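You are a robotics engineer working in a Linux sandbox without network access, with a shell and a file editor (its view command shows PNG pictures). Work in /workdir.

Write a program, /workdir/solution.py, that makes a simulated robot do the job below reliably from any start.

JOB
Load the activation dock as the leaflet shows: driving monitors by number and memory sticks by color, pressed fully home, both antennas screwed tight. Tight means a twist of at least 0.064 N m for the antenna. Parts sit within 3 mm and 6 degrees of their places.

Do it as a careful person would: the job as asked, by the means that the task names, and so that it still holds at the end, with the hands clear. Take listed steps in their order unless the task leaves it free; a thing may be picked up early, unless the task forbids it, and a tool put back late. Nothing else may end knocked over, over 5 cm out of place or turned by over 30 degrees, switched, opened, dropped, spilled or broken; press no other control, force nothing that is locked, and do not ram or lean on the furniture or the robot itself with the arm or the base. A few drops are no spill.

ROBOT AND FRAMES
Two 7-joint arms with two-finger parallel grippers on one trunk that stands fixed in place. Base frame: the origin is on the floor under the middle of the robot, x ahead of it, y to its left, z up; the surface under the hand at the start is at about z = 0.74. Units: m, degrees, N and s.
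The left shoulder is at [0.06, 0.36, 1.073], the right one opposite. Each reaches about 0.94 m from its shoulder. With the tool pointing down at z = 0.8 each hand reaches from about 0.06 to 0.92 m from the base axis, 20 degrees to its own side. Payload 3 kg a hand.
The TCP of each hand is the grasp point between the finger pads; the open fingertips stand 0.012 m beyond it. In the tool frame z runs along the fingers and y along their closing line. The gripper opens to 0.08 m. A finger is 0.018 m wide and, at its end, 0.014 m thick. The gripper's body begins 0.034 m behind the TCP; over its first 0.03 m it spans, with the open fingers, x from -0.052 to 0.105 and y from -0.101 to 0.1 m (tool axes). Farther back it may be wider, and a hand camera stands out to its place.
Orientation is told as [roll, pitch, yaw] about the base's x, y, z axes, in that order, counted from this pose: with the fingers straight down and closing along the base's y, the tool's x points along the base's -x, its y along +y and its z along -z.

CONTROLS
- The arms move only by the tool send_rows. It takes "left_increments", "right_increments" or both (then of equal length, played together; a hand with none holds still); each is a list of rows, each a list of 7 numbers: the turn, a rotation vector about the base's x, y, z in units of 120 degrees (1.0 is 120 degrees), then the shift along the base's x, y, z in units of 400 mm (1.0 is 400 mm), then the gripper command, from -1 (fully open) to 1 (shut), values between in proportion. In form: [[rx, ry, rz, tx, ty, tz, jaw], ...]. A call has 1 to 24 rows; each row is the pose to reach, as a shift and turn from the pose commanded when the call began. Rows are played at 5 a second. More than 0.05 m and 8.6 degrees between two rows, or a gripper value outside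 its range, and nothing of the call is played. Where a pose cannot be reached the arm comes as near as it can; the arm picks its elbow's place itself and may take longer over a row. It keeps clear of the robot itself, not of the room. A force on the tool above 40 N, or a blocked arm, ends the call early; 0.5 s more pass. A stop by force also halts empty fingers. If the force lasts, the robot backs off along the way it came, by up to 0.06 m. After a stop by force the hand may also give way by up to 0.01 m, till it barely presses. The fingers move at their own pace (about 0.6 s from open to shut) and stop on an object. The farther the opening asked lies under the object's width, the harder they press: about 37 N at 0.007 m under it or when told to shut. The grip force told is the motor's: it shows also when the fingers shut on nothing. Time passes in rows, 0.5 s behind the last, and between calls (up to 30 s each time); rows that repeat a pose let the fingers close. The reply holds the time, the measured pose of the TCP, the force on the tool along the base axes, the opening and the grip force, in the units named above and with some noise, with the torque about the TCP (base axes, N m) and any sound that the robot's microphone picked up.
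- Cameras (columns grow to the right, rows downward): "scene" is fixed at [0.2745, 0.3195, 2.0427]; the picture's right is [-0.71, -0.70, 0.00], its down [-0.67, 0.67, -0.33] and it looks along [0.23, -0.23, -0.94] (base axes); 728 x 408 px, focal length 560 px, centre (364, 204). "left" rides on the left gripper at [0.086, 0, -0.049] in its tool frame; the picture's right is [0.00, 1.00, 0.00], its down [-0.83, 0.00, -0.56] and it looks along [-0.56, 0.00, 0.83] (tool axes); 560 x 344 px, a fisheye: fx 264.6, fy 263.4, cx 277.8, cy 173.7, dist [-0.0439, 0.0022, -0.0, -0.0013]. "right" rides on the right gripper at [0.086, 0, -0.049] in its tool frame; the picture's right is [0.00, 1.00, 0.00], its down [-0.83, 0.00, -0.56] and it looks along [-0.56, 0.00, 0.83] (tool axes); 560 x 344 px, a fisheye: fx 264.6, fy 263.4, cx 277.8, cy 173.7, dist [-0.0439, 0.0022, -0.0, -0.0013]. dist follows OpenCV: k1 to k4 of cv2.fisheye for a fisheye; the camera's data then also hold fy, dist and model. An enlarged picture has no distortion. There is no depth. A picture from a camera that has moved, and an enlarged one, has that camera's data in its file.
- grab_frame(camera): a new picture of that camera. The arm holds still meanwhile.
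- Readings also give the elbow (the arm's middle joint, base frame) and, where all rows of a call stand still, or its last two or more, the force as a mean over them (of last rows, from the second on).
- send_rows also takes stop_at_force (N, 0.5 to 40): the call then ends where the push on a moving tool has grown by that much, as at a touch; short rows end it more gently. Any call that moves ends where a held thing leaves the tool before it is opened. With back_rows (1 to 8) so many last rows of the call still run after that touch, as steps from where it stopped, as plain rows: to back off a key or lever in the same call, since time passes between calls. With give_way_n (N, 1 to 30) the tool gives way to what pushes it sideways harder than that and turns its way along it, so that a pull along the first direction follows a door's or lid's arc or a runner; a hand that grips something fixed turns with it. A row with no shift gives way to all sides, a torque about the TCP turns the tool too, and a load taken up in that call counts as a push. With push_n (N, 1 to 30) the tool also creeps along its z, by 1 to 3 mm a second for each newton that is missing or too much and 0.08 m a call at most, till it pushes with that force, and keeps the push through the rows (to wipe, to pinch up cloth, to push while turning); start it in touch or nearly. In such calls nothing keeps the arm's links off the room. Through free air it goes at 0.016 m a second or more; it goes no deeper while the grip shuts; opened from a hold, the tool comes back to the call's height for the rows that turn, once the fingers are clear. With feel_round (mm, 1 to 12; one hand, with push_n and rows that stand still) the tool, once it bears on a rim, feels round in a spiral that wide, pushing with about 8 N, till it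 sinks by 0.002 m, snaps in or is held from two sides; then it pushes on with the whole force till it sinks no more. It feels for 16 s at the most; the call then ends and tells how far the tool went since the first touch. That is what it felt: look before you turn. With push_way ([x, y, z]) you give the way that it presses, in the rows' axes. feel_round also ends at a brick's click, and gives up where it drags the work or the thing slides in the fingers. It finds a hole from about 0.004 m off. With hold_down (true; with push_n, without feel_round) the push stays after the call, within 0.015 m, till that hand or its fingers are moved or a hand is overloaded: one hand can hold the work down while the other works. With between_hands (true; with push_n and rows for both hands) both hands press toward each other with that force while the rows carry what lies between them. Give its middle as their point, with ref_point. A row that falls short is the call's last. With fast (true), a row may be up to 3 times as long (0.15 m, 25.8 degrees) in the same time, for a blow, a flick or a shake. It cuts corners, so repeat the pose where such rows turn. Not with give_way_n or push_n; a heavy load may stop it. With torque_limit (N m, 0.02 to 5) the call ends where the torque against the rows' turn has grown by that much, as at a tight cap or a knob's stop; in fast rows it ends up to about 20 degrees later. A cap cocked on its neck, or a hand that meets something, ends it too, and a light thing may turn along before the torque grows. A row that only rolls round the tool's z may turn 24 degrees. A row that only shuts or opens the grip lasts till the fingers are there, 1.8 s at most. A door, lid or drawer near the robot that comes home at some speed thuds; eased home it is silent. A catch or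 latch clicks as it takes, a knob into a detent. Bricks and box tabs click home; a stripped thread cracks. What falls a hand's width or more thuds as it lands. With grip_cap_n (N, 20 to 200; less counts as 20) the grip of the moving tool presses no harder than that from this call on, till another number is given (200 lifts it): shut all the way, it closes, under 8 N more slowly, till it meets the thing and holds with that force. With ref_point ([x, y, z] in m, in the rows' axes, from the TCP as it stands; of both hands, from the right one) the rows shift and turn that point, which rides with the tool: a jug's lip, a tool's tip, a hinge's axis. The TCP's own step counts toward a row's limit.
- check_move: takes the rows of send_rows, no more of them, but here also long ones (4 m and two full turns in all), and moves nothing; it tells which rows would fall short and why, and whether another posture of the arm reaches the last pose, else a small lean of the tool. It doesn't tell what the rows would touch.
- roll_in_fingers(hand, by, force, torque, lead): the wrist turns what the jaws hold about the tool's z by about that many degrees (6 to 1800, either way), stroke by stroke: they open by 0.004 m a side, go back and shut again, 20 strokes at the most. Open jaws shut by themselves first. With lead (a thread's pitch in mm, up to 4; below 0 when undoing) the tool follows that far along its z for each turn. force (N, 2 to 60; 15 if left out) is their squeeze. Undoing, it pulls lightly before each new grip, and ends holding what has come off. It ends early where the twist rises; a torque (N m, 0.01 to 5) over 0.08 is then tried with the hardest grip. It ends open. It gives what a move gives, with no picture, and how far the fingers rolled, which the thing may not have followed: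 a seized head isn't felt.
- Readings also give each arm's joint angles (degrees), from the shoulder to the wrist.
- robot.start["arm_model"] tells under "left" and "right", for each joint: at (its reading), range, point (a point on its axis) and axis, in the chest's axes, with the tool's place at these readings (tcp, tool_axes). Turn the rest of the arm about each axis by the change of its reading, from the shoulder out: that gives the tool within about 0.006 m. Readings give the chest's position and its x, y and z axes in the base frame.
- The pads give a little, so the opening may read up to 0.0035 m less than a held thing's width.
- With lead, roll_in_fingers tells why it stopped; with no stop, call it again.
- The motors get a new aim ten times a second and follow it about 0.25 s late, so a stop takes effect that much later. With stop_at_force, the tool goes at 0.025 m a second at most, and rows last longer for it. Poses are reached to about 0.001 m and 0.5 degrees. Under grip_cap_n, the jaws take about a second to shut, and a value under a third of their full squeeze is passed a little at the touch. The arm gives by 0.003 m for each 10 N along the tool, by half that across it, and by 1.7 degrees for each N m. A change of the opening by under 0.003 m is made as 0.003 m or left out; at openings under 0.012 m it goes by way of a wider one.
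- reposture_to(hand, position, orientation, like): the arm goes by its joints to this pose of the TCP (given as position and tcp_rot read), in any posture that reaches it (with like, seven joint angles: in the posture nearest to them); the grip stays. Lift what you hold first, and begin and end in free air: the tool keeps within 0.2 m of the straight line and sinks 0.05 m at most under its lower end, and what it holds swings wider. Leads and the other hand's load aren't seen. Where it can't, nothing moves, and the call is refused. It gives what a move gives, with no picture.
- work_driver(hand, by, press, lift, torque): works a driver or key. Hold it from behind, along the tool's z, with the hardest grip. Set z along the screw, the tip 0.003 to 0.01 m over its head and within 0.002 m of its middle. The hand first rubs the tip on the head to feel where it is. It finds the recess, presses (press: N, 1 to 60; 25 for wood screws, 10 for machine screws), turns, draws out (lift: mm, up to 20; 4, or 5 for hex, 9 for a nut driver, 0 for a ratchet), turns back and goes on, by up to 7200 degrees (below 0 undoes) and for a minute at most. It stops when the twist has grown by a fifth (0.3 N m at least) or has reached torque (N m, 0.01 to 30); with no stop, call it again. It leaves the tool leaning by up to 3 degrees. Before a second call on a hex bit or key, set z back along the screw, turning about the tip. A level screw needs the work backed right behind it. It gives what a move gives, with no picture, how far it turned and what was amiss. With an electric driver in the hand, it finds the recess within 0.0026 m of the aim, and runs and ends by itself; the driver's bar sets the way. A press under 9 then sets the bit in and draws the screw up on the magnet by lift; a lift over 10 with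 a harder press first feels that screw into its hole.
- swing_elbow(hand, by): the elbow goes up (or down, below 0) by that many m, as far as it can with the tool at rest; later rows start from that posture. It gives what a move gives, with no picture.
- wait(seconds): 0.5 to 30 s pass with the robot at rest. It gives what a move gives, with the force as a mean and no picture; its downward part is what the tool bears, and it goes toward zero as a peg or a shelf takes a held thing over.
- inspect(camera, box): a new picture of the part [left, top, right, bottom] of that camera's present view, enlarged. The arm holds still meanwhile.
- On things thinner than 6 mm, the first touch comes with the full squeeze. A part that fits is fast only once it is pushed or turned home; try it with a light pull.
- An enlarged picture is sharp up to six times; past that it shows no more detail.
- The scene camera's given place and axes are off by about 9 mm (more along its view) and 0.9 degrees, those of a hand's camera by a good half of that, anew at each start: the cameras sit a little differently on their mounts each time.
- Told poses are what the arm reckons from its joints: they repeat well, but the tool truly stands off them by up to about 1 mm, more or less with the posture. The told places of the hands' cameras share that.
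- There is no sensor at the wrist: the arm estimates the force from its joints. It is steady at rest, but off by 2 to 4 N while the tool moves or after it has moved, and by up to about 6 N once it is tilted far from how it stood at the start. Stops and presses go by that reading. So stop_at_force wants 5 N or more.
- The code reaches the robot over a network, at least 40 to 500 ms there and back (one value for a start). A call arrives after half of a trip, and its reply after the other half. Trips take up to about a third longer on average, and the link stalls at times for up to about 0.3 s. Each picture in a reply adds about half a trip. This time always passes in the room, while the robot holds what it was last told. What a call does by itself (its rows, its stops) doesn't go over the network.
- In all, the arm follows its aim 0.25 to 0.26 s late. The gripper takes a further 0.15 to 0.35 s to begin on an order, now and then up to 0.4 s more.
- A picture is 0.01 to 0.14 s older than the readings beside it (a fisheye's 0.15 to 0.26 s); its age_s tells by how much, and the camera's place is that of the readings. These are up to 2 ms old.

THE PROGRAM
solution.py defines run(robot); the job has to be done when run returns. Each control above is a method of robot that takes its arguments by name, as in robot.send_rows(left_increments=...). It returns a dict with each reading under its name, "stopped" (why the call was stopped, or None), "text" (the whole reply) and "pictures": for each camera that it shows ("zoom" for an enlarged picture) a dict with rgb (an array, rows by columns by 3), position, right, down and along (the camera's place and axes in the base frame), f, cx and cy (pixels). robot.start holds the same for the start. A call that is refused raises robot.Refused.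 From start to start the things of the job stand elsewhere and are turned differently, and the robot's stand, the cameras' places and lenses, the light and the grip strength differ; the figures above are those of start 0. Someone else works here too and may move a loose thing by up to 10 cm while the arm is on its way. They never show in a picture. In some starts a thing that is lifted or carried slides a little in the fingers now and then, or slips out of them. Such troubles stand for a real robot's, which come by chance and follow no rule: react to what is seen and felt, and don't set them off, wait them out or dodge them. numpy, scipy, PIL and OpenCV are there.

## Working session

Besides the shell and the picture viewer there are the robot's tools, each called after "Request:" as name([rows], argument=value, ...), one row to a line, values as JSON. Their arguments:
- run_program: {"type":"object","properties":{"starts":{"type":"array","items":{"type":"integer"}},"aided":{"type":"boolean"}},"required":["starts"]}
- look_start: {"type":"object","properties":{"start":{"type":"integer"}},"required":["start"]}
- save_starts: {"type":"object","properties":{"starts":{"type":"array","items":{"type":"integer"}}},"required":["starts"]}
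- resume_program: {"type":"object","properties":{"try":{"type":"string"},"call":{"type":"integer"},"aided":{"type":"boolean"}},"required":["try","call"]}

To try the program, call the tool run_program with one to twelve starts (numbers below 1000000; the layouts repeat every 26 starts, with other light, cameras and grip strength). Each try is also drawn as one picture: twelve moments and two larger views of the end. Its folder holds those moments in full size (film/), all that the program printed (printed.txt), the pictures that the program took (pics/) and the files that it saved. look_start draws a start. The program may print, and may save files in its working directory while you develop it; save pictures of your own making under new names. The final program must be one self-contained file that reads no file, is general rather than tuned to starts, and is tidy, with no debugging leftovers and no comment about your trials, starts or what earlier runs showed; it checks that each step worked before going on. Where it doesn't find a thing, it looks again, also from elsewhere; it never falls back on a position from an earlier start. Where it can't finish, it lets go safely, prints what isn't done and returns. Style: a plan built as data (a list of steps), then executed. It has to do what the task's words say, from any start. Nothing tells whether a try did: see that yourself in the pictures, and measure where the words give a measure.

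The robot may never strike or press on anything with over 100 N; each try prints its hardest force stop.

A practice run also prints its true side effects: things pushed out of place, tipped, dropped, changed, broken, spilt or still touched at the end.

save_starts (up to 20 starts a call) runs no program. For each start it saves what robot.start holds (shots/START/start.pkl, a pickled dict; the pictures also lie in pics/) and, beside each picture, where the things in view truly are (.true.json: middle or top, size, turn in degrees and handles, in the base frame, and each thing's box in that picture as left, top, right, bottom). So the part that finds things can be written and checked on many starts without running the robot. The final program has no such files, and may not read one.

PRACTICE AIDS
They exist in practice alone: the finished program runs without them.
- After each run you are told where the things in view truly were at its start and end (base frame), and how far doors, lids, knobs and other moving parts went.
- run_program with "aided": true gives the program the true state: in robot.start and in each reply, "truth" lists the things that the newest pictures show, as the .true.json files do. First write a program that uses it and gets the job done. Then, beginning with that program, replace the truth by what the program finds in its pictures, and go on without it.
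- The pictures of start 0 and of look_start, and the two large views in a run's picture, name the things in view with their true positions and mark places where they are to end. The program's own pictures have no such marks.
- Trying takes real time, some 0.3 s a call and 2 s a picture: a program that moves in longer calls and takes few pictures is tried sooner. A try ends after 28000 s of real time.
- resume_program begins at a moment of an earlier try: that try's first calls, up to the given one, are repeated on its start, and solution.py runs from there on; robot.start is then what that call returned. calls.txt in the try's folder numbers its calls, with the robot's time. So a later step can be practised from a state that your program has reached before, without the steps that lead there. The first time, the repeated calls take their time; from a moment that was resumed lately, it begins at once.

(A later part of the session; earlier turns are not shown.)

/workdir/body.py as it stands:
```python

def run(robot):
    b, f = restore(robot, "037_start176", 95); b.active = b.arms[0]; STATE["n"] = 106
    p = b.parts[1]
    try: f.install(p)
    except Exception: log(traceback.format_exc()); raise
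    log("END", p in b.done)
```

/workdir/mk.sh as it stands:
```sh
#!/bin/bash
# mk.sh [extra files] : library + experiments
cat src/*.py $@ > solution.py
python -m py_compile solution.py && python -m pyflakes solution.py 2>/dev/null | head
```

```bash
cd /workdir; cat src/f_bench.py
```

```text
# ---------------------------------------------------------------- keeping track of the table

PARK = (0.42, 0.5, 1.02)
CLEAR_HEIGHT = 0.88      # a hand this high is clear of all parts
CLEARANCE = 14 * MM      # under a travelling hand; twice that with a load
EDGE_MARGIN = 0.17       # a load is not lifted high nearer to the table's edges, if that can be helped
HOP_HEIGHTS = (0.9, 0.95, 1.0, 1.06)

# The left hand's stations for a survey (the right's are mirrored): place from the dock, yaw, pitch.
STATIONS = (((-0.12, 0.24, 0.20), 0, 15), ((-0.09, 0.11, 0.15), 0, 0),
            ((-0.05, 0.04, 0.20), -90, 5), ((-0.02, 0.02, 0.18), -180, 32),
            ((-0.06, 0.24, 0.20), -180, 30), ((-0.05, 0.27, 0.20), -90, 10))
# Each new survey looks from elsewhere: a shift and a turn of all stations.
VARIATIONS = (((0, 0, 0), 0), ((-0.04, 0.02, 0.01), 15),
              ((0.02, -0.02, 0.04), -15), ((-0.07, 0.05, 0.03), 30))


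def ramp_up(leg, needed, height):
    """The foot and the top of the gentlest climb along a leg that keeps above the needed heights."""
    foot = raised(leg[0], needed[0])
    climb = needed - foot[2, 3]
    steps = np.flatnonzero(climb > MM)
    top = min([len(leg) - 1, *(steps * (height - foot[2, 3]) / climb[steps])])
    return [foot, raised(leg[int(top)], height)]


class Bench:
    """What is known of the table, and the moves and looks that keep it up to date."""

    def __init__(self, robot, parts):
        readings = dict(robot.start)
        self.arms = [Arm(robot, side, readings) for side in ("left", "right")]
        self.robot, self.parts, self.readings = robot, parts, readings
        self.dock, self.fixtures, self.active = None, {}, None
        self.done, self.surveys, self.reliefs = set(), 0, {}

    def bodies(self, without=None):
        return [*self.fixtures.values(), *((part.pose, part.shape) for part in self.parts
                                           if part is not without and part.pose is not None)]

    def relief(self, without=None):
        bodies = [(self.dock, SURROUNDINGS)] + self.bodies(without)
        key = np.array([frame for frame, _ in bodies]).tobytes()
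        if key not in self.reliefs:
            self.reliefs = {**dict(list(self.reliefs.items())[-2:]), key: Relief(bodies)}
        return self.reliefs[key]

    # -- getting about

    def park(self, arm):
        rest = tool_pose(np.array(PARK) * (1, arm.sign, 1))
        if self.fixtures:
            self.travel(arm, rest, least=0.93)
        else:
            arm.move(raised(arm.tool, 0.95), rest)
        self.active = None

    def clear_hands(self):
        if self.active:
            self.park(self.active)

    def use(self, arm):
        """Only one hand at a time is over the table."""
        if self.active is not arm:
            self.clear_hands()
        self.active = arm

    def travel(self, arm, goal, load=None, least=0.0, slack=30):
        """Goes up, across and down to a pose. A load is (part, grip).

        Where straight rows would leave the arm over `slack` degrees from its elbow-up posture, it hops.
        """
        self.use(arm)
        relief = self.relief(load and load[0])
        points = np.vstack([HAND_POINTS, finger_points(max(arm.width, arm.opening))])
        if load:
            points = np.vstack([points, apply(load[1], surface_of(load[0].shape, 6 * MM))])

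        def headroom(tools):
            return relief.headroom(carried(np.array(tools), points), 11) - (CLEARANCE if load else 0)

        if not (self.glide(arm, goal, headroom, load, least, slack) or self.hop(arm, goal, headroom, load)
                or self.glide(arm, goal, headroom, load, least, 180)):
            raise OutOfReach(f"the {arm.side} arm finds no way there")

    @staticmethod
    def glide(arm, goal, headroom, load, least, slack):
        """Goes to the pose by straight rows, no higher than need be; returns whether it could."""
        line = arm.line(arm.tool, goal, pace=0.3)
        middle = line[len(line) // 2]
        bypass = arm.within_reach(tool_pose(middle[:3, 3], tool_angles(middle)[0]))
        for stops in ([arm.tool, goal], [arm.tool, bypass, goal]):
            path = np.array([stops[0], *arm.path(*stops, pace=0.25)])
            needed = path[:, 2, 3] - headroom(path) + CLEARANCE
            height = max(least, needed.max())
            first_leg = [stops[0], *arm.line(*stops[:2], pace=0.25)]
            start = ramp_up(first_leg, needed, height) if load else [raised(stops[0], height)]
            stops = start + [raised(stop, height) for stop in stops[1:]]
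            if not arm.stuck and arm.drift(arm.path(arm.tool, *stops, goal, pace=0.4)) < slack:
                try:
                    arm.move(stops[0], *stops, stops[-1], goal)
                    return True
                except OutOfReach:
                    break
        return False

    def inland(self, tool, share=1.0):
        """The pose, shifted well away from the table's edges."""
        short = TABLE_CORNER + EDGE_MARGIN - apply(inverse(self.dock), tool[:3, 3])[:2]
        return shifted(tool, share * self.dock[:3, :2] @ np.maximum(0, short))

    def lift_inland(self, arm, headroom):
        """Lifts a load on a slant, away from the table's edges, if the way is clear."""
        start = shifted(arm.tool, max(0, CLEARANCE - headroom([arm.tool])[0]) * Z)
        for share in (1, 0.7, 0.4):
            end = raised(self.inland(start, share), HOP_HEIGHTS[0])
            if (headroom(arm.line(start, end, pace=0.15)).min() > CLEARANCE
                    and np.isfinite(arm.drift(arm.path(arm.tool, start, end, pace=0.4)))):
                arm.follow(arm.path(arm.tool, start, start, end))
                return

    def hop(self, arm, goal, headroom, load):
        """Rises, goes by the joints into the elbow-up posture and comes down; returns whether it could."""
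        aims = [goal, tool_pose(goal[:3, 3], tool_angles(goal)[0])]
        if load:
            self.lift_inland(arm, headroom)
            aims.insert(0, self.inland(goal))
        for height, aim in itertools.product(HOP_HEIGHTS, aims):
            if arm.tool[2, 3] < height - 0.01:
                arm.follow(arm.path(arm.tool, raised(arm.tool, CLEAR_HEIGHT),
                                    arm.within_reach(raised(arm.tool, height))))
            over = arm.within_reach(raised(aim, height))
            joints = arm.elbow_up(over)
            if joints is None:
                continue
            swing = [arm.chain.forward(between)[0] for between in np.linspace(arm.joints, joints, 30)]
            if headroom(swing).min() < 0.04:
                continue
            try:
                arm.reposture(over, joints)
            except Refusal:
                continue
            descent = headroom([over, *arm.line(over, goal, pace=0.25)])
            clear = descent.min() > min(CLEARANCE, descent[-1] - MM)
            arm.move(*([goal] if clear else [raised(goal, height), goal]))
            return True
        arm.stuck = False
        return False

    # -- surveying

    def tour(self, arm, calibrating=False):
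        """Takes wide views from all stations; also close views of the dock and the pads."""
        self.use(arm)
        wide, close = [], []
        aside, swing = VARIATIONS[self.surveys % len(VARIATIONS)]
        for index, (offset, yaw, pitch) in enumerate(STATIONS):
            place = self.dock[:3, 3] + np.add(offset, aside) * (1, arm.sign, 1)
            station = arm.within_reach(tool_pose(place, (yaw + swing) * arm.sign, pitch))
            if self.fixtures:
                self.travel(arm, station, least=0.92)
            else:
                arm.move(station)
            if index == 0:
                arm.set_opening(OPEN)
            wide.append(arm.snap())
            if calibrating and index == 1:
                close.append(arm.zoom(apply(arm.tool, cube(3 * MM * Z, (0.014, 0.052, 0.013)))))
            if calibrating and index in (1, 2, 3):
                close.append(arm.zoom(apply(self.dock, cube(0, (0.17, 0.08, 0)))))
        return wide, close

    def set_camera(self, arm):
        """Tours until the arm's camera is set; returns the wide views and the dock as it sees it."""
        for _ in VARIATIONS:
            wide, (pads, *close) = self.tour(arm, calibrating=True)
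            try:
                dock, arm.mount, arm.white = calibrate(close, pads)
                return wide, dock
            except Trouble as trouble:
                print(trouble)
                self.surveys += 1
        raise Trouble(f"the {arm.side} camera cannot be used")

    def calibrate(self):
        """Finds the dock and sets both hand cameras by it; returns the wide views taken."""
        for arm in self.arms:
            self.park(arm)
        scene = View(self.robot.grab_frame(camera="scene")["pictures"]["scene"])
        try:
            self.dock = spot_dock([scene])[0]
        except Trouble:
            self.arms[0].move(tool_pose((0.55, 0.15, 1.05)))
            self.active = self.arms[0]
            self.dock = spot_dock([self.arms[0].snap()])[0]
        views = []
        for arm in self.arms:
            wide, dock = self.set_camera(arm)
            if not views:
                self.dock = flat_pose(*dock[:2, 3], TABLE + DOCK_HEIGHT, heading(dock[:3, 0]))
            arm.shift = self.dock[:3, 3] - dock[:3, 3]
            for view in wide:
                view.adjust(arm.white, arm.mount, arm.shift)
            views += wide
        return views

    def locate(self, views, part):
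        """The pose of a part anywhere on the table; None if it is not to be seen."""
        bodies, found, best = self.bodies(), None, 0.3
        relief = Relief(bodies)
        for landmark, place in ((landmark, place) for landmark in part.landmarks
                                for place in likely_places(views, self.dock, landmark, bodies, 6)):
            showing = [view for view in views if view.shows(place)]
            frame, agreement = search(showing, place, part, landmark, bodies)
            afloat = relief.headroom(apply(frame, surface_of(part.shape, 5 * MM)), 5) > 9 * MM
            mistaken = not (landmark is part.shape[0] or frame[2, 2] < -0.5
                            or shows_colour(showing, frame, part, bodies))
            if agreement > best and not (afloat or mistaken or is_buried(frame, part, bodies)):
                found, best = frame, agreement + 0.15
            if best > 0.6:
                break
        return found

    def survey(self, views=None):
        """Finds the holders, and all parts that are not where they were last seen."""
        if views is None:
            arms = sorted(self.arms, key=lambda arm: arm is not self.active)
            views = [view for arm in arms for view in self.tour(arm)[0]]
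        self.surveys += 1
        seen = {"dock": (self.dock, DOCK_SHAPE + DOCK_PRINT),
                "leaflet": (spot_leaflet(views, self.dock), LEAFLET_SHAPE),
                "left holder": (spot_holder(views, self.dock, 1), HOLDER_SHAPE),
                "right holder": (spot_holder(views, self.dock, -1), HOLDER_SHAPE)}
        self.fixtures.update((name, body) for name, body in seen.items() if body[0] is not None)
        missing = {part: part.pose for part in self.parts
                   if part not in self.done and not is_still_there(views, part, self.bodies(part))}
        for part in missing:
            part.pose = None
        for part in missing:
            part.pose = self.locate(views, part)
        for part, last_seen in missing.items():
            part.pose = last_seen if part.pose is None else part.pose
        twins = [part for part in missing if part.round and part.pose is not None]
        for part, frame in zip(twins, sorted((twin.pose for twin in twins), key=lambda f: -f[1, 3])):
            part.pose = frame

    def take_stock(self):
        """Sets the cameras, finds all things and works out where each part belongs."""
        self.survey(self.calibrate())
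        while self.surveys < 3 and (len(self.fixtures) < 4 or any(p.pose is None for p in self.parts)):
            self.survey()
        for part in self.parts:
            part.home = self.dock @ pose(np.array(part.slot) * MM)

    # -- looking closely

    def vantage(self, arm, part):
        """A pose for a close look at a part, from another side than earlier looks; and its cost."""
        tools, costs = [], []
        for yaw, pitch, distance in itertools.product(range(-180, 180, 20), (-12, 0, 15, 28),
                                                      (0.135, 0.165, 0.2, 0.25)):
            tool = tool_pose((0, 0, 0), yaw, pitch)
            camera = tool @ CAMERA
            tools.append(shifted(tool, part.centre - camera[:3, 3] - distance * camera[:3, 2]))
            costs.append(8 * distance)
        tools = np.array(tools)
        eyes = (tools @ CAMERA)[:, :3, 3]
        costs += 3 * arm.strain(tools) + np.where(arm.strain(tools) < 0.7, 0, np.inf)
        costs += np.abs(arm.posture(tools)[3] - arm.posture(arm.tool)[3]) / 400
        hand = np.vstack([HAND_POINTS, finger_points(OPEN)])
        costs[self.relief().headroom(carried(tools, hand), 11) < 25 * MM] = np.inf
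        for index, eye in enumerate(part.eyes):
            partner = index == len(part.eyes) - 1 and len(part.eyes) % 2
            apart = angle_between(eyes - part.centre, eye - part.centre)
            costs += np.maximum(0, 50 - apart) / 8 if partner else np.maximum(0, 25 - apart) / 50
        bodies, outline = self.bodies(part), apply(part.pose, surface_of(part.shape[:1], 10 * MM))
        order = np.argsort(costs)[:30]
        costs = costs[order] + [4 * hidden(eyes[i], outline, bodies).mean() for i in order]
        return tools[order[costs.argmin()]], costs.min()

    def examine(self, part):
        """Measures a part's pose from two close views, and reads an upright monitor's number."""
        if part.pose is None:
            raise Lost(f"the {part.name} was not found")
        part.eyes = part.eyes[:len(part.eyes) // 2 * 2]
        arm = min(self.arms, key=lambda arm: self.vantage(arm, part)[1] + 0.7 * (arm is not self.active))
        views = []
        for _ in range(2):
            tool, cost = self.vantage(arm, part)
            if not np.isfinite(cost):
                raise Lost(f"the {part.name} is out of reach")
            self.travel(arm, tool)
            if arm.opening < OPEN:
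                arm.set_opening(OPEN)
            views.append(arm.zoom(cube(part.centre, 0.038)))
            part.eyes += (views[-1].eye,)
        bodies = self.bodies(part)
        frame, agreement = refine(views, part.pose, part, bodies)
        if agreement < 0.65:
            other = refine(views, search(views, part.centre, part, part.shape[0], bodies)[0], part, bodies)
            frame, agreement = max((frame, agreement), other, key=lambda found: found[1])
        if agreement < 0.42 or is_buried(frame, part, bodies):
            raise Lost(f"the {part.name} is not where it was")
        part.pose = frame
        if part.number and frame[2, 2] > 0.9:
            number, part.pose = read_number(views, frame)
            if number != part.number:
                raise Trouble(f"the number on {part.name} could not be read")
        elif not part.number and not part.round:
            part.pose = plug_end(views, frame, part, bodies)
        return agreement
```

```bash
cd /workdir; cat src/g_job.py; cat trace.py
```

```text
# ---------------------------------------------------------------- handling

TWIST = 0.09                 # N m, well above what counts as tight
LEAD = 0.7 * MM              # of the antennas' thread
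STROKE_STEP = 8              # degrees between the poses of a stroke
PATIENCE = 4800              # s, after which nothing new is begun
MOST_ATTEMPTS = 12           # looks and handlings of one part in one step
MOST_SEARCHES = 3            # surveys in a row for a lost part


def misfit(part):
    """How far a part is from its place: sideways, upwards, and turned (degrees)."""
    offset = part.centre - part.home[:3, 3]
    homes = [part.home] if part.number else spun(part.home, 180)
    angle = (angle_between(part.pose[:3, 2], Z) if part.round
             else min(gap(part.pose, home)[1] for home in homes))
    return np.linalg.norm(offset[:2]), offset[2], angle


def is_started(part):
    """Whether the part stands upright in its socket or on its stud, however deep."""
    aside, above, angle = misfit(part)
    return aside < 3 * MM and above < 9.5 * MM and angle < (6 if part.round else 3.5)


def is_home(part):
    aside, above, angle = misfit(part)
    return aside < 2.8 * MM and above < 2.2 * MM and angle < 5


class Fitter:
    """Brings parts to their places."""

    def __init__(self, bench):
        self.bench = bench
        self.held = None      # the part and its transfer
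        self.tried = []       # the picks made so far
        self.searches = 0     # surveys since a part was last taken

    def choose(self, part):
        """The best transfer, but rather not one that has been tried before."""
        bench = self.bench

        def cost(transfer):
            gaps = (gap(transfer.pick, pick) for pick in self.tried)
            repeats = sum(distance < 6 * MM and angle < 12 for distance, angle in gaps)
            return transfer.cost + 1.5 * repeats

        options = routes(part, bench.arms, bench.relief(part), bench.dock)
        if not options:
            raise Lost(f"there is no way to take the {part.name}")
        transfer = min(options, key=cost)
        self.tried.append(transfer.pick)
        return transfer

    def take(self, part, transfer):
        bench, arm = self.bench, transfer.arm
        hand = carried(transfer.pick[None], np.vstack([HAND_POINTS, finger_points(arm.opening)]))
        lift = max(0.03, CLEARANCE - bench.relief().headroom(hand, 11)[0]) * Z
        bench.travel(arm, shifted(transfer.pick, lift))
        if arm.opening < OPEN:
            arm.set_opening(min(OPEN, transfer.opening + 0.02))
        seen, agreement = fit([arm.zoom(cube(part.centre, 0.036))], silhouette(part.shape), part.pose,
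                              springs([FREE, FREE, 30, FIXED, FIXED, FIXED if part.round else 3]),
                              (4, 2.5, 1.5, 1), bench.bodies(part))
        if agreement < 0.35 or gap(seen, part.pose)[0] > 4 * MM:
            raise Trouble(f"the {part.name} has moved")
        pick, part.pose = seen @ inverse(part.pose) @ transfer.pick, seen
        arm.opening = transfer.opening
        arm.follow([shifted(pick, lift)] * 4)
        arm.settle(shifted(pick, lift))
        if arm.lower(pick) > 3 * MM:
            raise Lost(f"the hand met something on its way down to the {part.name}")
        arm.set_opening(0)
        if not (arm.holding and -4 * MM < arm.width - transfer.width < 2 * MM):
            raise Trouble(f"the {part.name} was missed")
        self.held = part, transfer
        part.pressed, part.tight, part.eyes = False, False, ()
        arm.move(shifted(arm.tool, 0.018 * Z), pace=0.3)

    def look_at_grip(self, part, transfer):
        """Measures how the part sits between the fingers; it may have slid down on the way."""
        arm = transfer.arm
        view = arm.zoom(cube((arm.tool @ transfer.grip)[:3, 3], 0.036))
        if not arm.holding:
            raise Lost(f"the {part.name} has left the hand")
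        downs = (-Z, view.tool[:3, :3] @ -transfer.pick[2, :3])
        part.pose = slid_pose(view, part, view.tool @ transfer.grip, downs, self.bench.bodies(part))
        transfer.grip = inverse(view.tool) @ part.pose

    def look_at_dock(self, arm, part):
        """The dock's pose as this hand sees it from where it stands."""
        bench = self.bench
        view = arm.zoom(cube(part.home[:3, 3] - part.slot[2] * MM * Z, (0.10, 0.10, 0)))
        dock, agreement = fit([view], DOCK_EDGES, bench.dock, springs([1, 1, 3, 1e4, 1e4, 30]),
                              (2.5, 1.5, 1), bench.bodies()[1:])
        return dock if agreement > 0.4 and gap(dock, bench.dock)[0] < 4 * MM else bench.dock

    def bring(self, part, transfer, depth):
        """Holds the part just over its place, lined up by eye; returns the tool's pose at the place."""
        bench, arm = self.bench, transfer.arm
        bench.travel(arm, shifted(transfer.place, (depth + 28 * MM) * Z), (part, transfer.grip), slack=50)
        self.look_at_grip(part, transfer)
        place = self.look_at_dock(arm, part) @ inverse(bench.dock) @ transfer.place
        arm.move(shifted(place, (depth + 8 * MM) * Z), pace=0.3)
        arm.settle(shifted(place, (depth + 8 * MM) * Z))
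        return place

    def let_go(self, arm, part):
        """Opens no wider than there is room for, and rises."""
        _, openings = self.bench.relief(part).crowding(shifted(arm.tool, 2 * MM * Z)[None],
                                                       np.array([arm.width + 1.5 * MM]))
        arm.set_opening(min(OPEN, openings[0]))
        self.held = None
        arm.move(shifted(arm.tool, 0.03 * Z), pace=0.4)

    def set_down(self, part, transfer):
        """Lowers the part until it touches the table, however far it may have slid in the fingers."""
        arm = transfer.arm
        self.bench.travel(arm, shifted(transfer.place, 0.03 * Z), (part, transfer.grip), slack=50)
        arm.lower(shifted(transfer.place, -1.5 * MM * Z))
        part.pose = transfer.goal
        self.let_go(arm, part)

    def feel_in(self, part, transfer, place):
        """Feels round for the opening, then takes out the lean that this leaves, about the part's tip."""
        arm = transfer.arm
        arm.press(10, arm.force, feel_round=4)
        tip = apply(transfer.grip, part.corners[:, 2].min() * Z)
        arm.follow([shifted(place, apply(arm.tool, tip) - apply(place, tip))] * 2)

    def plug_in(self, part, transfer):
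        """Lowers the part into its socket or on to its stud, and pushes it down."""
        arm = transfer.arm
        depth, entered = (10 * MM, 6 * MM) if part.round else (PLUG_DEPTH, PLUG_DEPTH - 2.5 * MM)
        arm.snapped = False
        for _ in range(3):
            place = self.bring(part, transfer, depth)
            rest = arm.force
            if arm.lower(place) > entered:
                self.feel_in(part, transfer, place)
            if arm.snapped or arm.tool[2, 3] - place[2, 3] <= entered:
                break
            arm.ease(rest)
        else:
            raise Trouble(f"the {part.name} does not go in")
        if part.round:
            arm.press(6, rest)
        else:
            arm.push_home(rest)
        arm.ease(rest)
        part.pose, part.tight = part.home, arm.snapped and not part.round
        self.let_go(arm, part)

    def recover(self):
        """After trouble: a held part is set down where there is room, and the hand is clear."""
        bench, arm = self.bench, self.bench.active
        for attempt in range(3):
            try:
                if self.held and arm.holding and attempt < 2:
                    part, transfer = self.held
                    self.set_down(part, put_aside(part, transfer, bench.relief(part), bench.dock, attempt))
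                elif arm:
                    if self.held and arm.holding:
                        arm.lower(shifted(arm.tool, (TABLE - arm.tool[2, 3]) * Z))
                    self.held = None
                    arm.set_opening(min(OPEN, max(arm.opening, arm.width + 8 * MM)))
                    arm.follow(arm.line(arm.tool, raised(arm.tool, CLEAR_HEIGHT), pace=0.5))
                return
            except Trouble as trouble:
                print(trouble)

    def touch(self, arm, tool):
        """Sets the tips of the shut fingers down at a pose; returns the force from before the touch."""
        arm.set_opening(0)
        self.bench.travel(arm, shifted(tool, 0.02 * Z))
        arm.settle(shifted(tool, 0.02 * Z))
        rest, arm.snapped = arm.force, False
        if arm.lower(shifted(tool, -3 * MM * Z)) > 7 * MM:
            raise Lost(f"the {arm.side} hand met something on its way down")
        return rest

    def drag(self, part, transfer):
        """Draws a part along under the fingertips."""
        arm = transfer.arm
        rest = self.touch(arm, transfer.pick)
        start = arm.tool
        arm.follow(arm.line(start, shifted(start, transfer.goal[:3, 3] - part.centre), pace=0.12),
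                   push_n=9, push_way=[0, 0, -1])
        arm.ease(rest)
        arm.move(shifted(arm.tool, 0.03 * Z), pace=0.4)
        part.pose, part.eyes = transfer.goal, ()

    def press_home(self, part):
        """Presses on a part that is plugged but not known to be down."""
        bench, part.pressed = self.bench, True
        _, arm, tool = best_touch(touches(part), [-misfit(part)[1] * Z], bench.arms, bench.relief(part))
        if arm is None:
            raise Trouble(f"there is no way to press on the {part.name}")
        rest = self.touch(arm, tool)
        arm.push_home(rest)
        arm.ease(rest)
        arm.move(shifted(arm.tool, 0.03 * Z))
        part.pose, part.tight = part.home, True

    def stroke_poses(self, part):
        """An arm and its longest clockwise sweep of poses round an antenna, upright if it can be."""
        relief, options = self.bench.relief(part), []
        yaws = np.arange(0, 360, STROKE_STEP)
        for arm, pitch in itertools.product(self.bench.arms, range(-40, 41, 8)):
            tools = np.array([tool_pose(part.centre + 7 * MM * Z, yaw, pitch) for yaw in yaws])
            strain = arm.strain(tools)
            able = (strain < 0.75) & (relief.crowding(tools, np.full(len(tools), 0.013))[0] < 1.5)
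            sweeps = [[]]
            for index in np.argsort(-arm.posture(tools)[3]):
                if sweeps[-1] and not (able[index] and (sweeps[-1][-1] - index) % len(yaws) == 1):
                    sweeps.append([])
                if able[index]:
                    sweeps[-1].append(index)
            sweep = tools[max(sweeps, key=len)]
            if len(sweep) > 3:
                worth = (min(len(sweep), MOST_ROWS) - abs(pitch) / 4 + 5 * (pitch == 0)
                         - 3 * strain[able].max())
                options.append((worth, arm, sweep))
        if not options:
            raise Trouble(f"there is no room to turn the {part.name}")
        _, arm, sweep = max(options, key=lambda option: option[0])
        return arm, list(sweep[max(0, len(sweep) - MOST_ROWS - 1) // 2:][:MOST_ROWS + 1])

    def stroke(self, arm, sweep, **options):
        """Grips an antenna at full force, turns it through the sweep and lets go."""
        arm.move(sweep[0])
        arm.settle(sweep[0])
        arm.set_opening(0)
        if not (arm.holding and arm.width < 16 * MM):
            raise Trouble("the antenna was missed")
        rest = arm.force
        arm.follow(sweep[1:], **options)
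        if options:
            arm.ease(rest)
        arm.set_opening(0.026)

    def roll(self, arm, degrees):
        """Rolls an antenna in the fingers; returns whether the twist rose to TWIST twice in a row."""
        risen = False
        while degrees > 30:
            reply = arm.call("roll_in_fingers", hand=arm.side, by=min(degrees, 1800), force=25,
                             torque=TWIST, lead=LEAD / MM)
            arm.opening, rolled = arm.width, reply["fingers rolled"]
            before, risen = risen, "twist" in (reply["stopped"] or "")
            if before and risen and rolled < 30:
                return True
            degrees -= max(rolled, 30)
        return False

    def screw_on(self, part):
        """Turns an antenna down its thread and well beyond, unless its twist is felt to rise first.

        A leaning hand cannot feel the twist. But the full grip slips only far above what counts as
        tight, so an antenna that was down already is tight once it has had those further turns.
        """
        arm, sweep = self.stroke_poses(part)
        degrees = 360 * (max(0, misfit(part)[1]) / LEAD + 2.5)
        lift = (part.corners[:, 2].max() + 0.02) * Z
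        self.bench.travel(arm, shifted(sweep[0], lift), slack=12)
        arm.set_opening(0.026)
        arm.settle(shifted(sweep[0], lift))
        if arm.lower(sweep[0]) > 3 * MM:
            raise Trouble(f"the hand met something on its way down to the {part.name}")
        self.stroke(arm, sweep, push_n=5, push_way=[0, 0, -1])
        felt = False
        if tilt(sweep[0]) < 1:
            arm.move(sweep[len(sweep) // 2])
            felt = self.roll(arm, degrees)
        else:
            for _ in range(int(degrees / STROKE_STEP / (len(sweep) - 1))):
                self.stroke(arm, sweep)
        arm.move(shifted(arm.tool, lift), pace=0.4)
        part.tight, part.pose = felt or is_home(part), part.home

    def transport(self, part, transfer):
        if transfer.width == 0:
            self.drag(part, transfer)
            return
        self.take(part, transfer)
        self.searches = 0
        if gap(transfer.goal, part.home)[0] < MM:
            self.plug_in(part, transfer)
        else:
            self.set_down(part, transfer)

    def advance(self, part):
        """Does the next thing that a part needs, given where it has just been seen."""
        if is_started(part) and part.round:
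            self.screw_on(part)
        elif is_started(part) and not part.pressed:
            self.press_home(part)
        else:
            self.transport(part, self.choose(part))

    def install(self, part):
        """Looks at the part and works on it in turn, until it is seen to be home."""
        bench, lost, self.searches = self.bench, False, 0
        for _ in range(MOST_ATTEMPTS):
            self.searches += lost
            if self.searches > MOST_SEARCHES or bench.readings["time_s"] > PATIENCE:
                return
            bench.done.discard(part)
            try:
                if lost:
                    bench.survey()
                bench.examine(part)
                if misfit(part)[0] < 8 * MM and not is_started(part):
                    bench.examine(part)
                lost = False
                if is_home(part) and part.tight:
                    bench.done.add(part)
                    return
                self.advance(part)
            except Trouble as trouble:
                print(trouble)
                lost = isinstance(trouble, Lost)
                self.recover()


# ---------------------------------------------------------------- the plan

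@dataclass
class Step:
    title: str
    action: Callable
    arguments: tuple = ()


def make_parts():
    """The parts in the leaflet's order."""
    return [*itertools.starmap(monitor, MONITOR_COLOURS.items()), *map(stick, PORTS), *map(antenna, STUDS)]


def make_plan(bench, fitter):
    return [Step("look over the table", bench.take_stock),
            *(Step(f"fit {part.name}", fitter.install, (part,)) for part in bench.parts),
            *(Step(f"check {part.name}", fitter.install, (part,)) for part in bench.parts),
            Step("clear the hands", bench.clear_hands)]


def run(robot):
    bench = Bench(robot, make_parts())
    fitter = Fitter(bench)
    for step in make_plan(bench, fitter):
        try:
            step.action(*step.arguments)
        except Trouble as trouble:
            print(f"Could not {step.title}: {trouble}")
            fitter.recover()
            break
    missing = [part.name for part in bench.parts if part not in bench.done]
    print("Not done: " + ", ".join(missing) if missing else "The dock is loaded.")


import time, re, pickle, traceback, builtins
np.set_printoptions(suppress=True, linewidth=200, precision=1)
LOGF = open("trace.txt", "w"); STATE = {}; TCPF = open("tcp.txt", "w")
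def log(*a):
    r = STATE.get("rd", {})
    builtins.print(f"[{r.get('time_s',0):.0f} c{STATE.get('n',0)}]", *a, file=LOGF, flush=True)
def print(*a):
    log("PRINT", *a); builtins.print(*a)
def true_of(rd, frame, part):
    name = "driving monitor" if part.number else "antenna" if part.round else "memory stick"
    T = [t for t in rd.get("truth") or [] if t["name"] == name]
    if not T: return ""
    t = min(T, key=lambda t: np.linalg.norm(frame[:3, 3] - t["centre"]))
    return f"err={(frame[:3,3]-t['centre'])/MM} tilt={angle_between(frame[:3,2],Z):.1f}/{t['tilt']}"
def brief(a):
    return f"p={a.tool[:3,3]*1000} ang={tool_angles(a.tool)} F={a.reading('ft_force')} Mz={a.reading('moment')[2]:.3f} w={a.width*1000:.1f}"
_call = Arm.call
def call(self, control, **k):
    STATE["rd"] = self.readings; STATE["n"] = STATE.get("n", 0) + 1
    try: r = _call(self, control, **k)
    except Refusal as e: log("      REFUSED", str(e)[:200]); raise
    opts = {a: b for a, b in k.items() if "increments" not in a and a != "push_way"}
    if control == "send_rows" and (opts or r["stopped"] or "heard" in r["text"] or abs(self.force[2]) > 12):
        log("     ", self.side[0], opts, brief(self), (r["stopped"] or "")[:70], re.findall(r"heard[^\n]*", r["text"]) or "")
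    if control == "inspect": STATE["lens"] = r["pictures"]["zoom"]
    if control in ("inspect", "grab_frame"): builtins.print(STATE["n"] + 1, self.side, *self.reading("position"), self.width, file=TCPF, flush=True)
    if control == "roll_in_fingers": log("      roll", k["by"], r.get("fingers rolled"), r.get("strokes"), r["stopped"], re.findall(r"heard[^\n]*", r["text"]) or "", brief(self))
    if control == "reposture_to": log("      hop", self.side[0], r["stopped"] or "", brief(self), "dq", (self.reading("joint angles") - k["like"]).round())
    if "out of reach" in r["text"]: log("      SHORT", self.side[0], brief(self), self.reading("joint angles"))
    return r
Arm.call = call
def wrap(cls, name, after):
    f = getattr(cls, name)
    def g(self, *a, **k):
        t0 = time.process_time(); r = f(self, *a, **k); log(name, after(self, r, *a, **k), "cpu%.0f" % (time.process_time() - t0)); return r
    setattr(cls, name, g)
def dump(b):
    pickle.dump(dict(dock=b.dock, fixtures={k: f for k, (f, s) in b.fixtures.items()}, surveys=b.surveys, tight=[p.tight for p in b.parts], poses=[p.pose for p in b.parts], done=[p in b.done for p in b.parts], active=b.active and b.active.side,
        arms=[dict(white=a.white, mount=a.mount, shift=a.shift, opening=a.opening, lens=a.lens) for a in b.arms]), open(f"state_{STATE['n']}.pkl", "wb"))
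wrap(Bench, "calibrate", lambda b, r: f"{b.dock[:3,3]*1000} {heading(b.dock[:3,0]):.1f} shift {b.arms[1].shift*1000}")
wrap(Bench, "survey", lambda b, r, *a: f"fix{len(b.fixtures)} " + " ".join(f"{p.name[-9:]}:" + ("None" if p.pose is None else f"{(p.centre*1000).round().astype(int).tolist()}l{angle_between(p.pose[:3,2],Z):.0f}") for p in b.parts if p not in b.done))
wrap(Bench, "examine", lambda b, r, p: f"{p.name} {b.active.side[0]} a={r:.2f} {p.centre*1000} {true_of(b.active.readings,p.pose,p)} misfit={np.array(misfit(p))*(1000,1000,1)}" + (dump(b) or ""))
wrap(Fitter, "choose", lambda f, t, p: f"{t.arm.side[0]} c={t.cost:.1f} w={t.width*1000:.0f}/{t.opening*1000:.0f} pick={tool_angles(t.pick)[:2]} place={tool_angles(t.place)[:2]} goal={t.goal[:3,3]*1000} at={inverse(t.grip)[:3,3]*1000}")
_lg = Fitter.look_at_grip
def lg(self, p, t):
    g0 = t.grip; r = _lg(self, p, t); d = difference(t.grip, g0)
    pickle.dump(dict(lens=STATE["lens"], name=p.name, number=p.number, grip=g0, truth=t.arm.readings.get("truth"), width=t.arm.width, white=t.arm.white, mount=t.arm.mount, shift=t.arm.shift), open(f"grip_{STATE['n']}.pkl", "wb"))
    log(f"  grip a=1 d={d[:3]*1000} {np.degrees(d[3:])} w={t.arm.width*1000:.1f}", true_of(t.arm.readings, t.arm.tool @ t.grip, p), "nominal", true_of(t.arm.readings, t.arm.tool @ g0, p)); return r
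Fitter.look_at_grip = lg
wrap(Fitter, "look_at_dock", lambda f, r, a, p: f"{(apply(r@inverse(f.bench.dock),p.home[:3,3])-p.home[:3,3])*1000}")
wrap(Fitter, "feel_in", lambda f, r, p, t, place: brief(t.arm))
wrap(Arm, "ease", lambda a, r, rest: f"rest={rest} " + brief(a))
wrap(Fitter, "stroke_poses", lambda f, r, p: f"{r[0].side} {len(r[1])} {tool_angles(r[1][0])}")
_run = run
def run(robot):
    try: _run(robot)
    except Exception: log(traceback.format_exc()); raise
    log("END")
```

```bash
cd /workdir; ./mk.sh trace.py resume.py body.py; ls runs/037_start176 | head -30; cat sh.sh
```

```text
calls.txt
film
film.png
grip_141.pkl
grip_221.pkl
grip_273.pkl
grip_327.pkl
grip_355.pkl
grip_385.pkl
grip_419.pkl
grip_455.pkl
grip_512.pkl
grip_70.pkl
pics
printed.txt
solution.py
state_112.pkl
state_129.pkl
state_164.pkl
state_168.pkl
state_187.pkl
state_210.pkl
state_236.pkl
state_242.pkl
state_264.pkl
state_291.pkl
state_295.pkl
state_314.pkl
state_342.pkl
state_346.pkl
#!/bin/bash
# sh.sh run [from to] : short trace
sed -e "s/'push_n'/push/; s/{'stop_at_force': 7.0}/low/; s/ Mz=[-0-9.]*//; s/cpu[0-9]*//; s/stopped in row \([0-9]*\) ([a-z]* hand): the force on the tool changed.*/touch/; s/  */ /g" runs/$1/trace.txt | awk -F'[c\\]]' -v a=${2:-0} -v b=${3:-99999} '{n=$2+0} n>=a && n<=b' | cut -c1-${W:-200}
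```

Request:
resume_program(try="036_start176", call=106, aided=true)

```text
start 176: the program ran to its end; ended at 536 s after 129 calls; force stops 0; side effects: none; picture: runs/039_start176/film.png
truly, at the start (base frame, m): driving monitor middle [0.552, -0.018, 0.752], turned 58.0 degrees; driving monitor middle [0.842, 0.207, 0.752], turned 121.0 degrees; driving monitor middle [0.832, -0.237, 0.752], turned -136.0 degrees; driving monitor middle [0.576, 0.117, 0.752], turned -167.0 degrees; driving monitor middle [0.79, 0.194, 0.752], turned 72.0 degrees; driving monitor middle [0.64, -0.238, 0.768], turned -106.0 degrees; memory stick middle [0.591, -0.281, 0.773], turned -106.0 degrees; memory stick middle [0.64, 0.274, 0.773], turned -92.0 degrees; antenna middle [0.658, -0.301, 0.778], turned -106.0 degrees; antenna middle [0.71, 0.272, 0.778], turned -92.0 degrees; plug-in holder middle [0.674, 0.24, 0.75], turned -92.0 degrees; plug-in holder middle [0.634, -0.259, 0.75], turned -106.0 degrees; display sign middle [0.61, -0.495, 0.76], turned -96.0 degrees
truly, at the end (base frame, m): driving monitor middle [0.766, 0.065, 0.782], turned -90.0 degrees; driving monitor middle [0.766, -0.005, 0.782], turned -90.0 degrees; driving monitor middle [0.832, -0.237, 0.752], turned -136.0 degrees; driving monitor middle [0.576, 0.117, 0.752], turned -167.0 degrees; driving monitor middle [0.79, 0.194, 0.752], turned 72.0 degrees; driving monitor middle [0.64, -0.238, 0.768], turned -106.0 degrees; memory stick middle [0.591, -0.281, 0.773], turned -106.0 degrees; memory stick middle [0.64, 0.274, 0.773], turned -92.0 degrees; antenna middle [0.658, -0.301, 0.778], turned -106.0 degrees; antenna middle [0.71, 0.272, 0.778], turned -92.0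 degrees; plug-in holder middle [0.674, 0.24, 0.75], turned -92.0 degrees; plug-in holder middle [0.634, -0.259, 0.75], turned -106.0 degrees; leaflet middle [1.037, -0.061, 0.873], turned -85.0 degrees
the monitor 2 is not where it was
```

```bash
cd /workdir; W=230 ./sh.sh 039_start176 106 999
```

```text
[244 c111] PRINT the monitor 2 is not where it was
[290 c134] hop r p=[642.7 -65.1 983.5] ang=[74.9 4.8 0.1] F=[-1.2 -1.4 -2.3] w=79.9 dq [-1. 0. 1. -0. -0. -0. 0.]
[303 c142] survey fix4 monitor 2:[926, 209, 750]l86 monitor 3:[832, -237, 751]l91 monitor 4:[575, 117, 752]l87 monitor 5:[789, 195, 750]l92 monitor 6:[639, -239, 768]l2 ple stick:[590, -282, 772]l0 ink stick:[639, 275, 771]l1 t an
[325 c146] hop l p=[887.1 209.1 899.8] ang=[-179.8 27.9 0.2] F=[ 0.2 1.2 -0.1] w=79.9 dq [-0. 0. 0. 0. -0. -0. 0.]
[327 c148] examine monitor 2 l a=0.97 [925.8 208.8 752. ] err=[-0.2 -0.2 0. ] tilt=90.0/90 misfit=[267.3 -30. 155.1] 
[327 c148] choose l c=17.1 w=0/0 pick=[-15. -32.] place=[-15. -32.] goal=[897.1 236.7 752. ] at=[11.3 28. 0.4] 
[370 c155] l low p=[919.3 218.6 779.3] ang=[-15.3 -32.5 0.2] F=[1. 0.7 4.2] w=0.0 
[372 c156] l {push: 9} p=[891.7 245.7 779.2] ang=[-15.3 -32.9 0.2] F=[ 2.8 -2.7 8.3] w=0.0 
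[374 c158] ease rest=[ 0.5 1.4 -0.7] p=[891.3 246. 779.3] ang=[-15.3 -32.5 0.2] F=[ 1.5 -1. 2.3] w=0.0 
[392 c166] examine monitor 2 l a=0.93 [897.6 235.8 752.1] err=[-0.4 -0.2 0.1] tilt=90.0/90 misfit=[274.7 -29.9 155. ] 
[392 c166] choose l c=11.4 w=46/60 pick=[-144.1 40. ] place=[-120. 40.] goal=[542.4 -65.8 752. ] at=[-0. 6. -0.5] 
[416 c167] hop l p=[897.1 235.1 899.8] ang=[-143.9 40.1 0. ] F=[-0.7 0. -0.1] w=79.9 dq [ 0. 0. -1. 0. 0. -0. 0.]
[424 c174] l low p=[896.9 236.2 757.7] ang=[-144.2 39.7 0. ] F=[ 1.5 0.3 -1. ] w=60.1 
[433 c178] l low p=[542.8 -66.5 758.5] ang=[-119.8 39.9 0. ] F=[ 0.5 -0.2 3.2] w=45.9 
[445 c185] examine monitor 2 l a=0.92 [542.9 -66. 752.7] err=[-1.1 0. 0.7] tilt=90.0/90 misfit=[230.4 -29.3 138.6] 
[445 c185] choose l c=4.1 w=46/60 pick=[-119.8 -32. ] place=[-120. 58.] goal=[562.3 -45.7 760. ] at=[0. 5.4 8.5] 
[453 c187] hop l p=[547. -59.1 900.3] ang=[-119.7 -32.1 -0.1] F=[2.1 0.1 0.4] w=79.9 dq [-3. 0. 3. 0. -2. -1. 1.]
[458 c191] l low p=[547.9 -59. 758.5] ang=[-119.6 -32. -0.1] F=[0.7 0.3 0.5] w=60.1 
[468 c195] l low p=[560.1 -50.1 768. ] ang=[-120.1 58.1 0.1] F=[ 0.6 0.3 -0.1] w=45.9 touch
[475 c199] hop l p=[555.7 -83.4 900.2] ang=[-100.1 27.9 0. ] F=[0.8 0.5 0.2] w=61.1 dq [-1. -0. 1. 0. -1. 0. 0.]
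[483 c204] examine monitor 2 l a=0.99 [562.3 -45.4 760.4] err=[-0.7 0.6 0.4] tilt=0.0/0 misfit=[206.8 -21.6 120.1] 
[483 c204] choose r c=2.4 w=24/38 pick=[-29.8 -8. ] place=[90.2 -8. ] goal=[765.1 -4.9 782. ] at=[ 0. -0. 8.5] 
[489 c206] hop l p=[ 419.8 499.8 1020.7] ang=[ 0.1 -0.2 -0. ] F=[-0.4 0.1 -0.6] w=79.9 dq [ 1. -0. -1. 0. -0. -0. 0.]
[498 c211] r low p=[563. -46. 768.2] ang=[-30.3 -7.9 0.2] F=[-1.2 -0.1 0.2] w=38.6 
[506 c215] grip a=1 d=[-0.1 -0. -0.4] [ 0. -0. -0.] w=24.1 err=[-1.2 -0.1 -0.3] tilt=0.1/0 nominal err=[-1.2 -0.2 -0.7] tilt=0.1/0
[506 c216] look_at_dock [ 0.1 -0.4 0.1] 
[512 c220] r low p=[765. -5. 796.5] ang=[89.9 -7.7 0.4] F=[-0.9 -2. -2.8] w=24.1 touch
[514 c221] r {push: 15} p=[765.3 -4.4 790. ] ang=[89.9 -7.9 0.4] F=[-9.1 -4.5 12.1] w=24.1 ['heard: snap']
[517 c222] r {push: 22} p=[765.1 -4.4 789.6] ang=[90. -8. -0.1] F=[-10.4 -4.1 21. ] w=24.1 
[519 c225] ease rest=[-0.9 -0.9 -1.2] p=[765. -4.5 789.6] ang=[90. -8. 0.] F=[0.9 1.6 0.9] w=24.1 
[534 c232] hop r p=[740.9 -13.5 900. ] ang=[-160.2 15.1 -0.1] F=[-1.3 0. -1.3] w=79.9 dq [-2. 0. 2. -0. -3. 0. 1.]
[535 c234] examine monitor 2 r a=0.83 [765. -4.8 781.7] err=[-1. 0.2 -0.3] tilt=0.0/0 misfit=[ 0.1 -0.3 0.2] 
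[535 c234] END True
```

View /workdir/runs/039_start176/film.png

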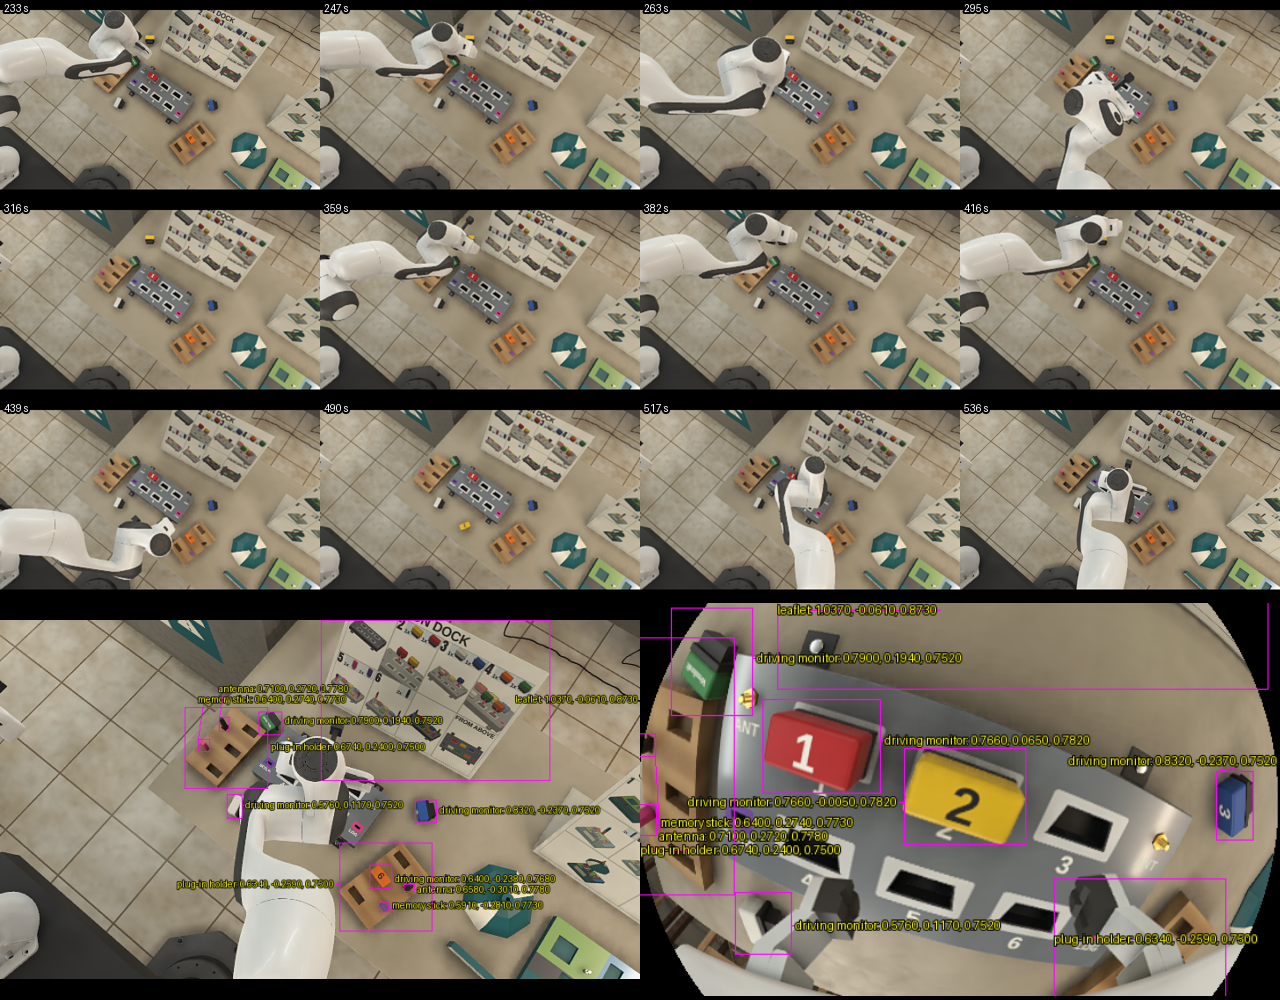

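```bash
cd /workdir; ./mk.sh; awk 'length>110' solution.py; wc -l solution.py; grep -n "truth\|open(\|pickle" solution.py; rm -rf /tmp/src_040; cp -r src /tmp/src_040; cp solution.py final_candidate_2.txt; df -h /workdir /tmp | cat
```

```text
2281 solution.py
Filesystem      Size  Used Avail Use% Mounted on
/dev/vda        252G  9.2G   72G  12% /
/dev/vda        252G  9.2G   72G  12% /
```

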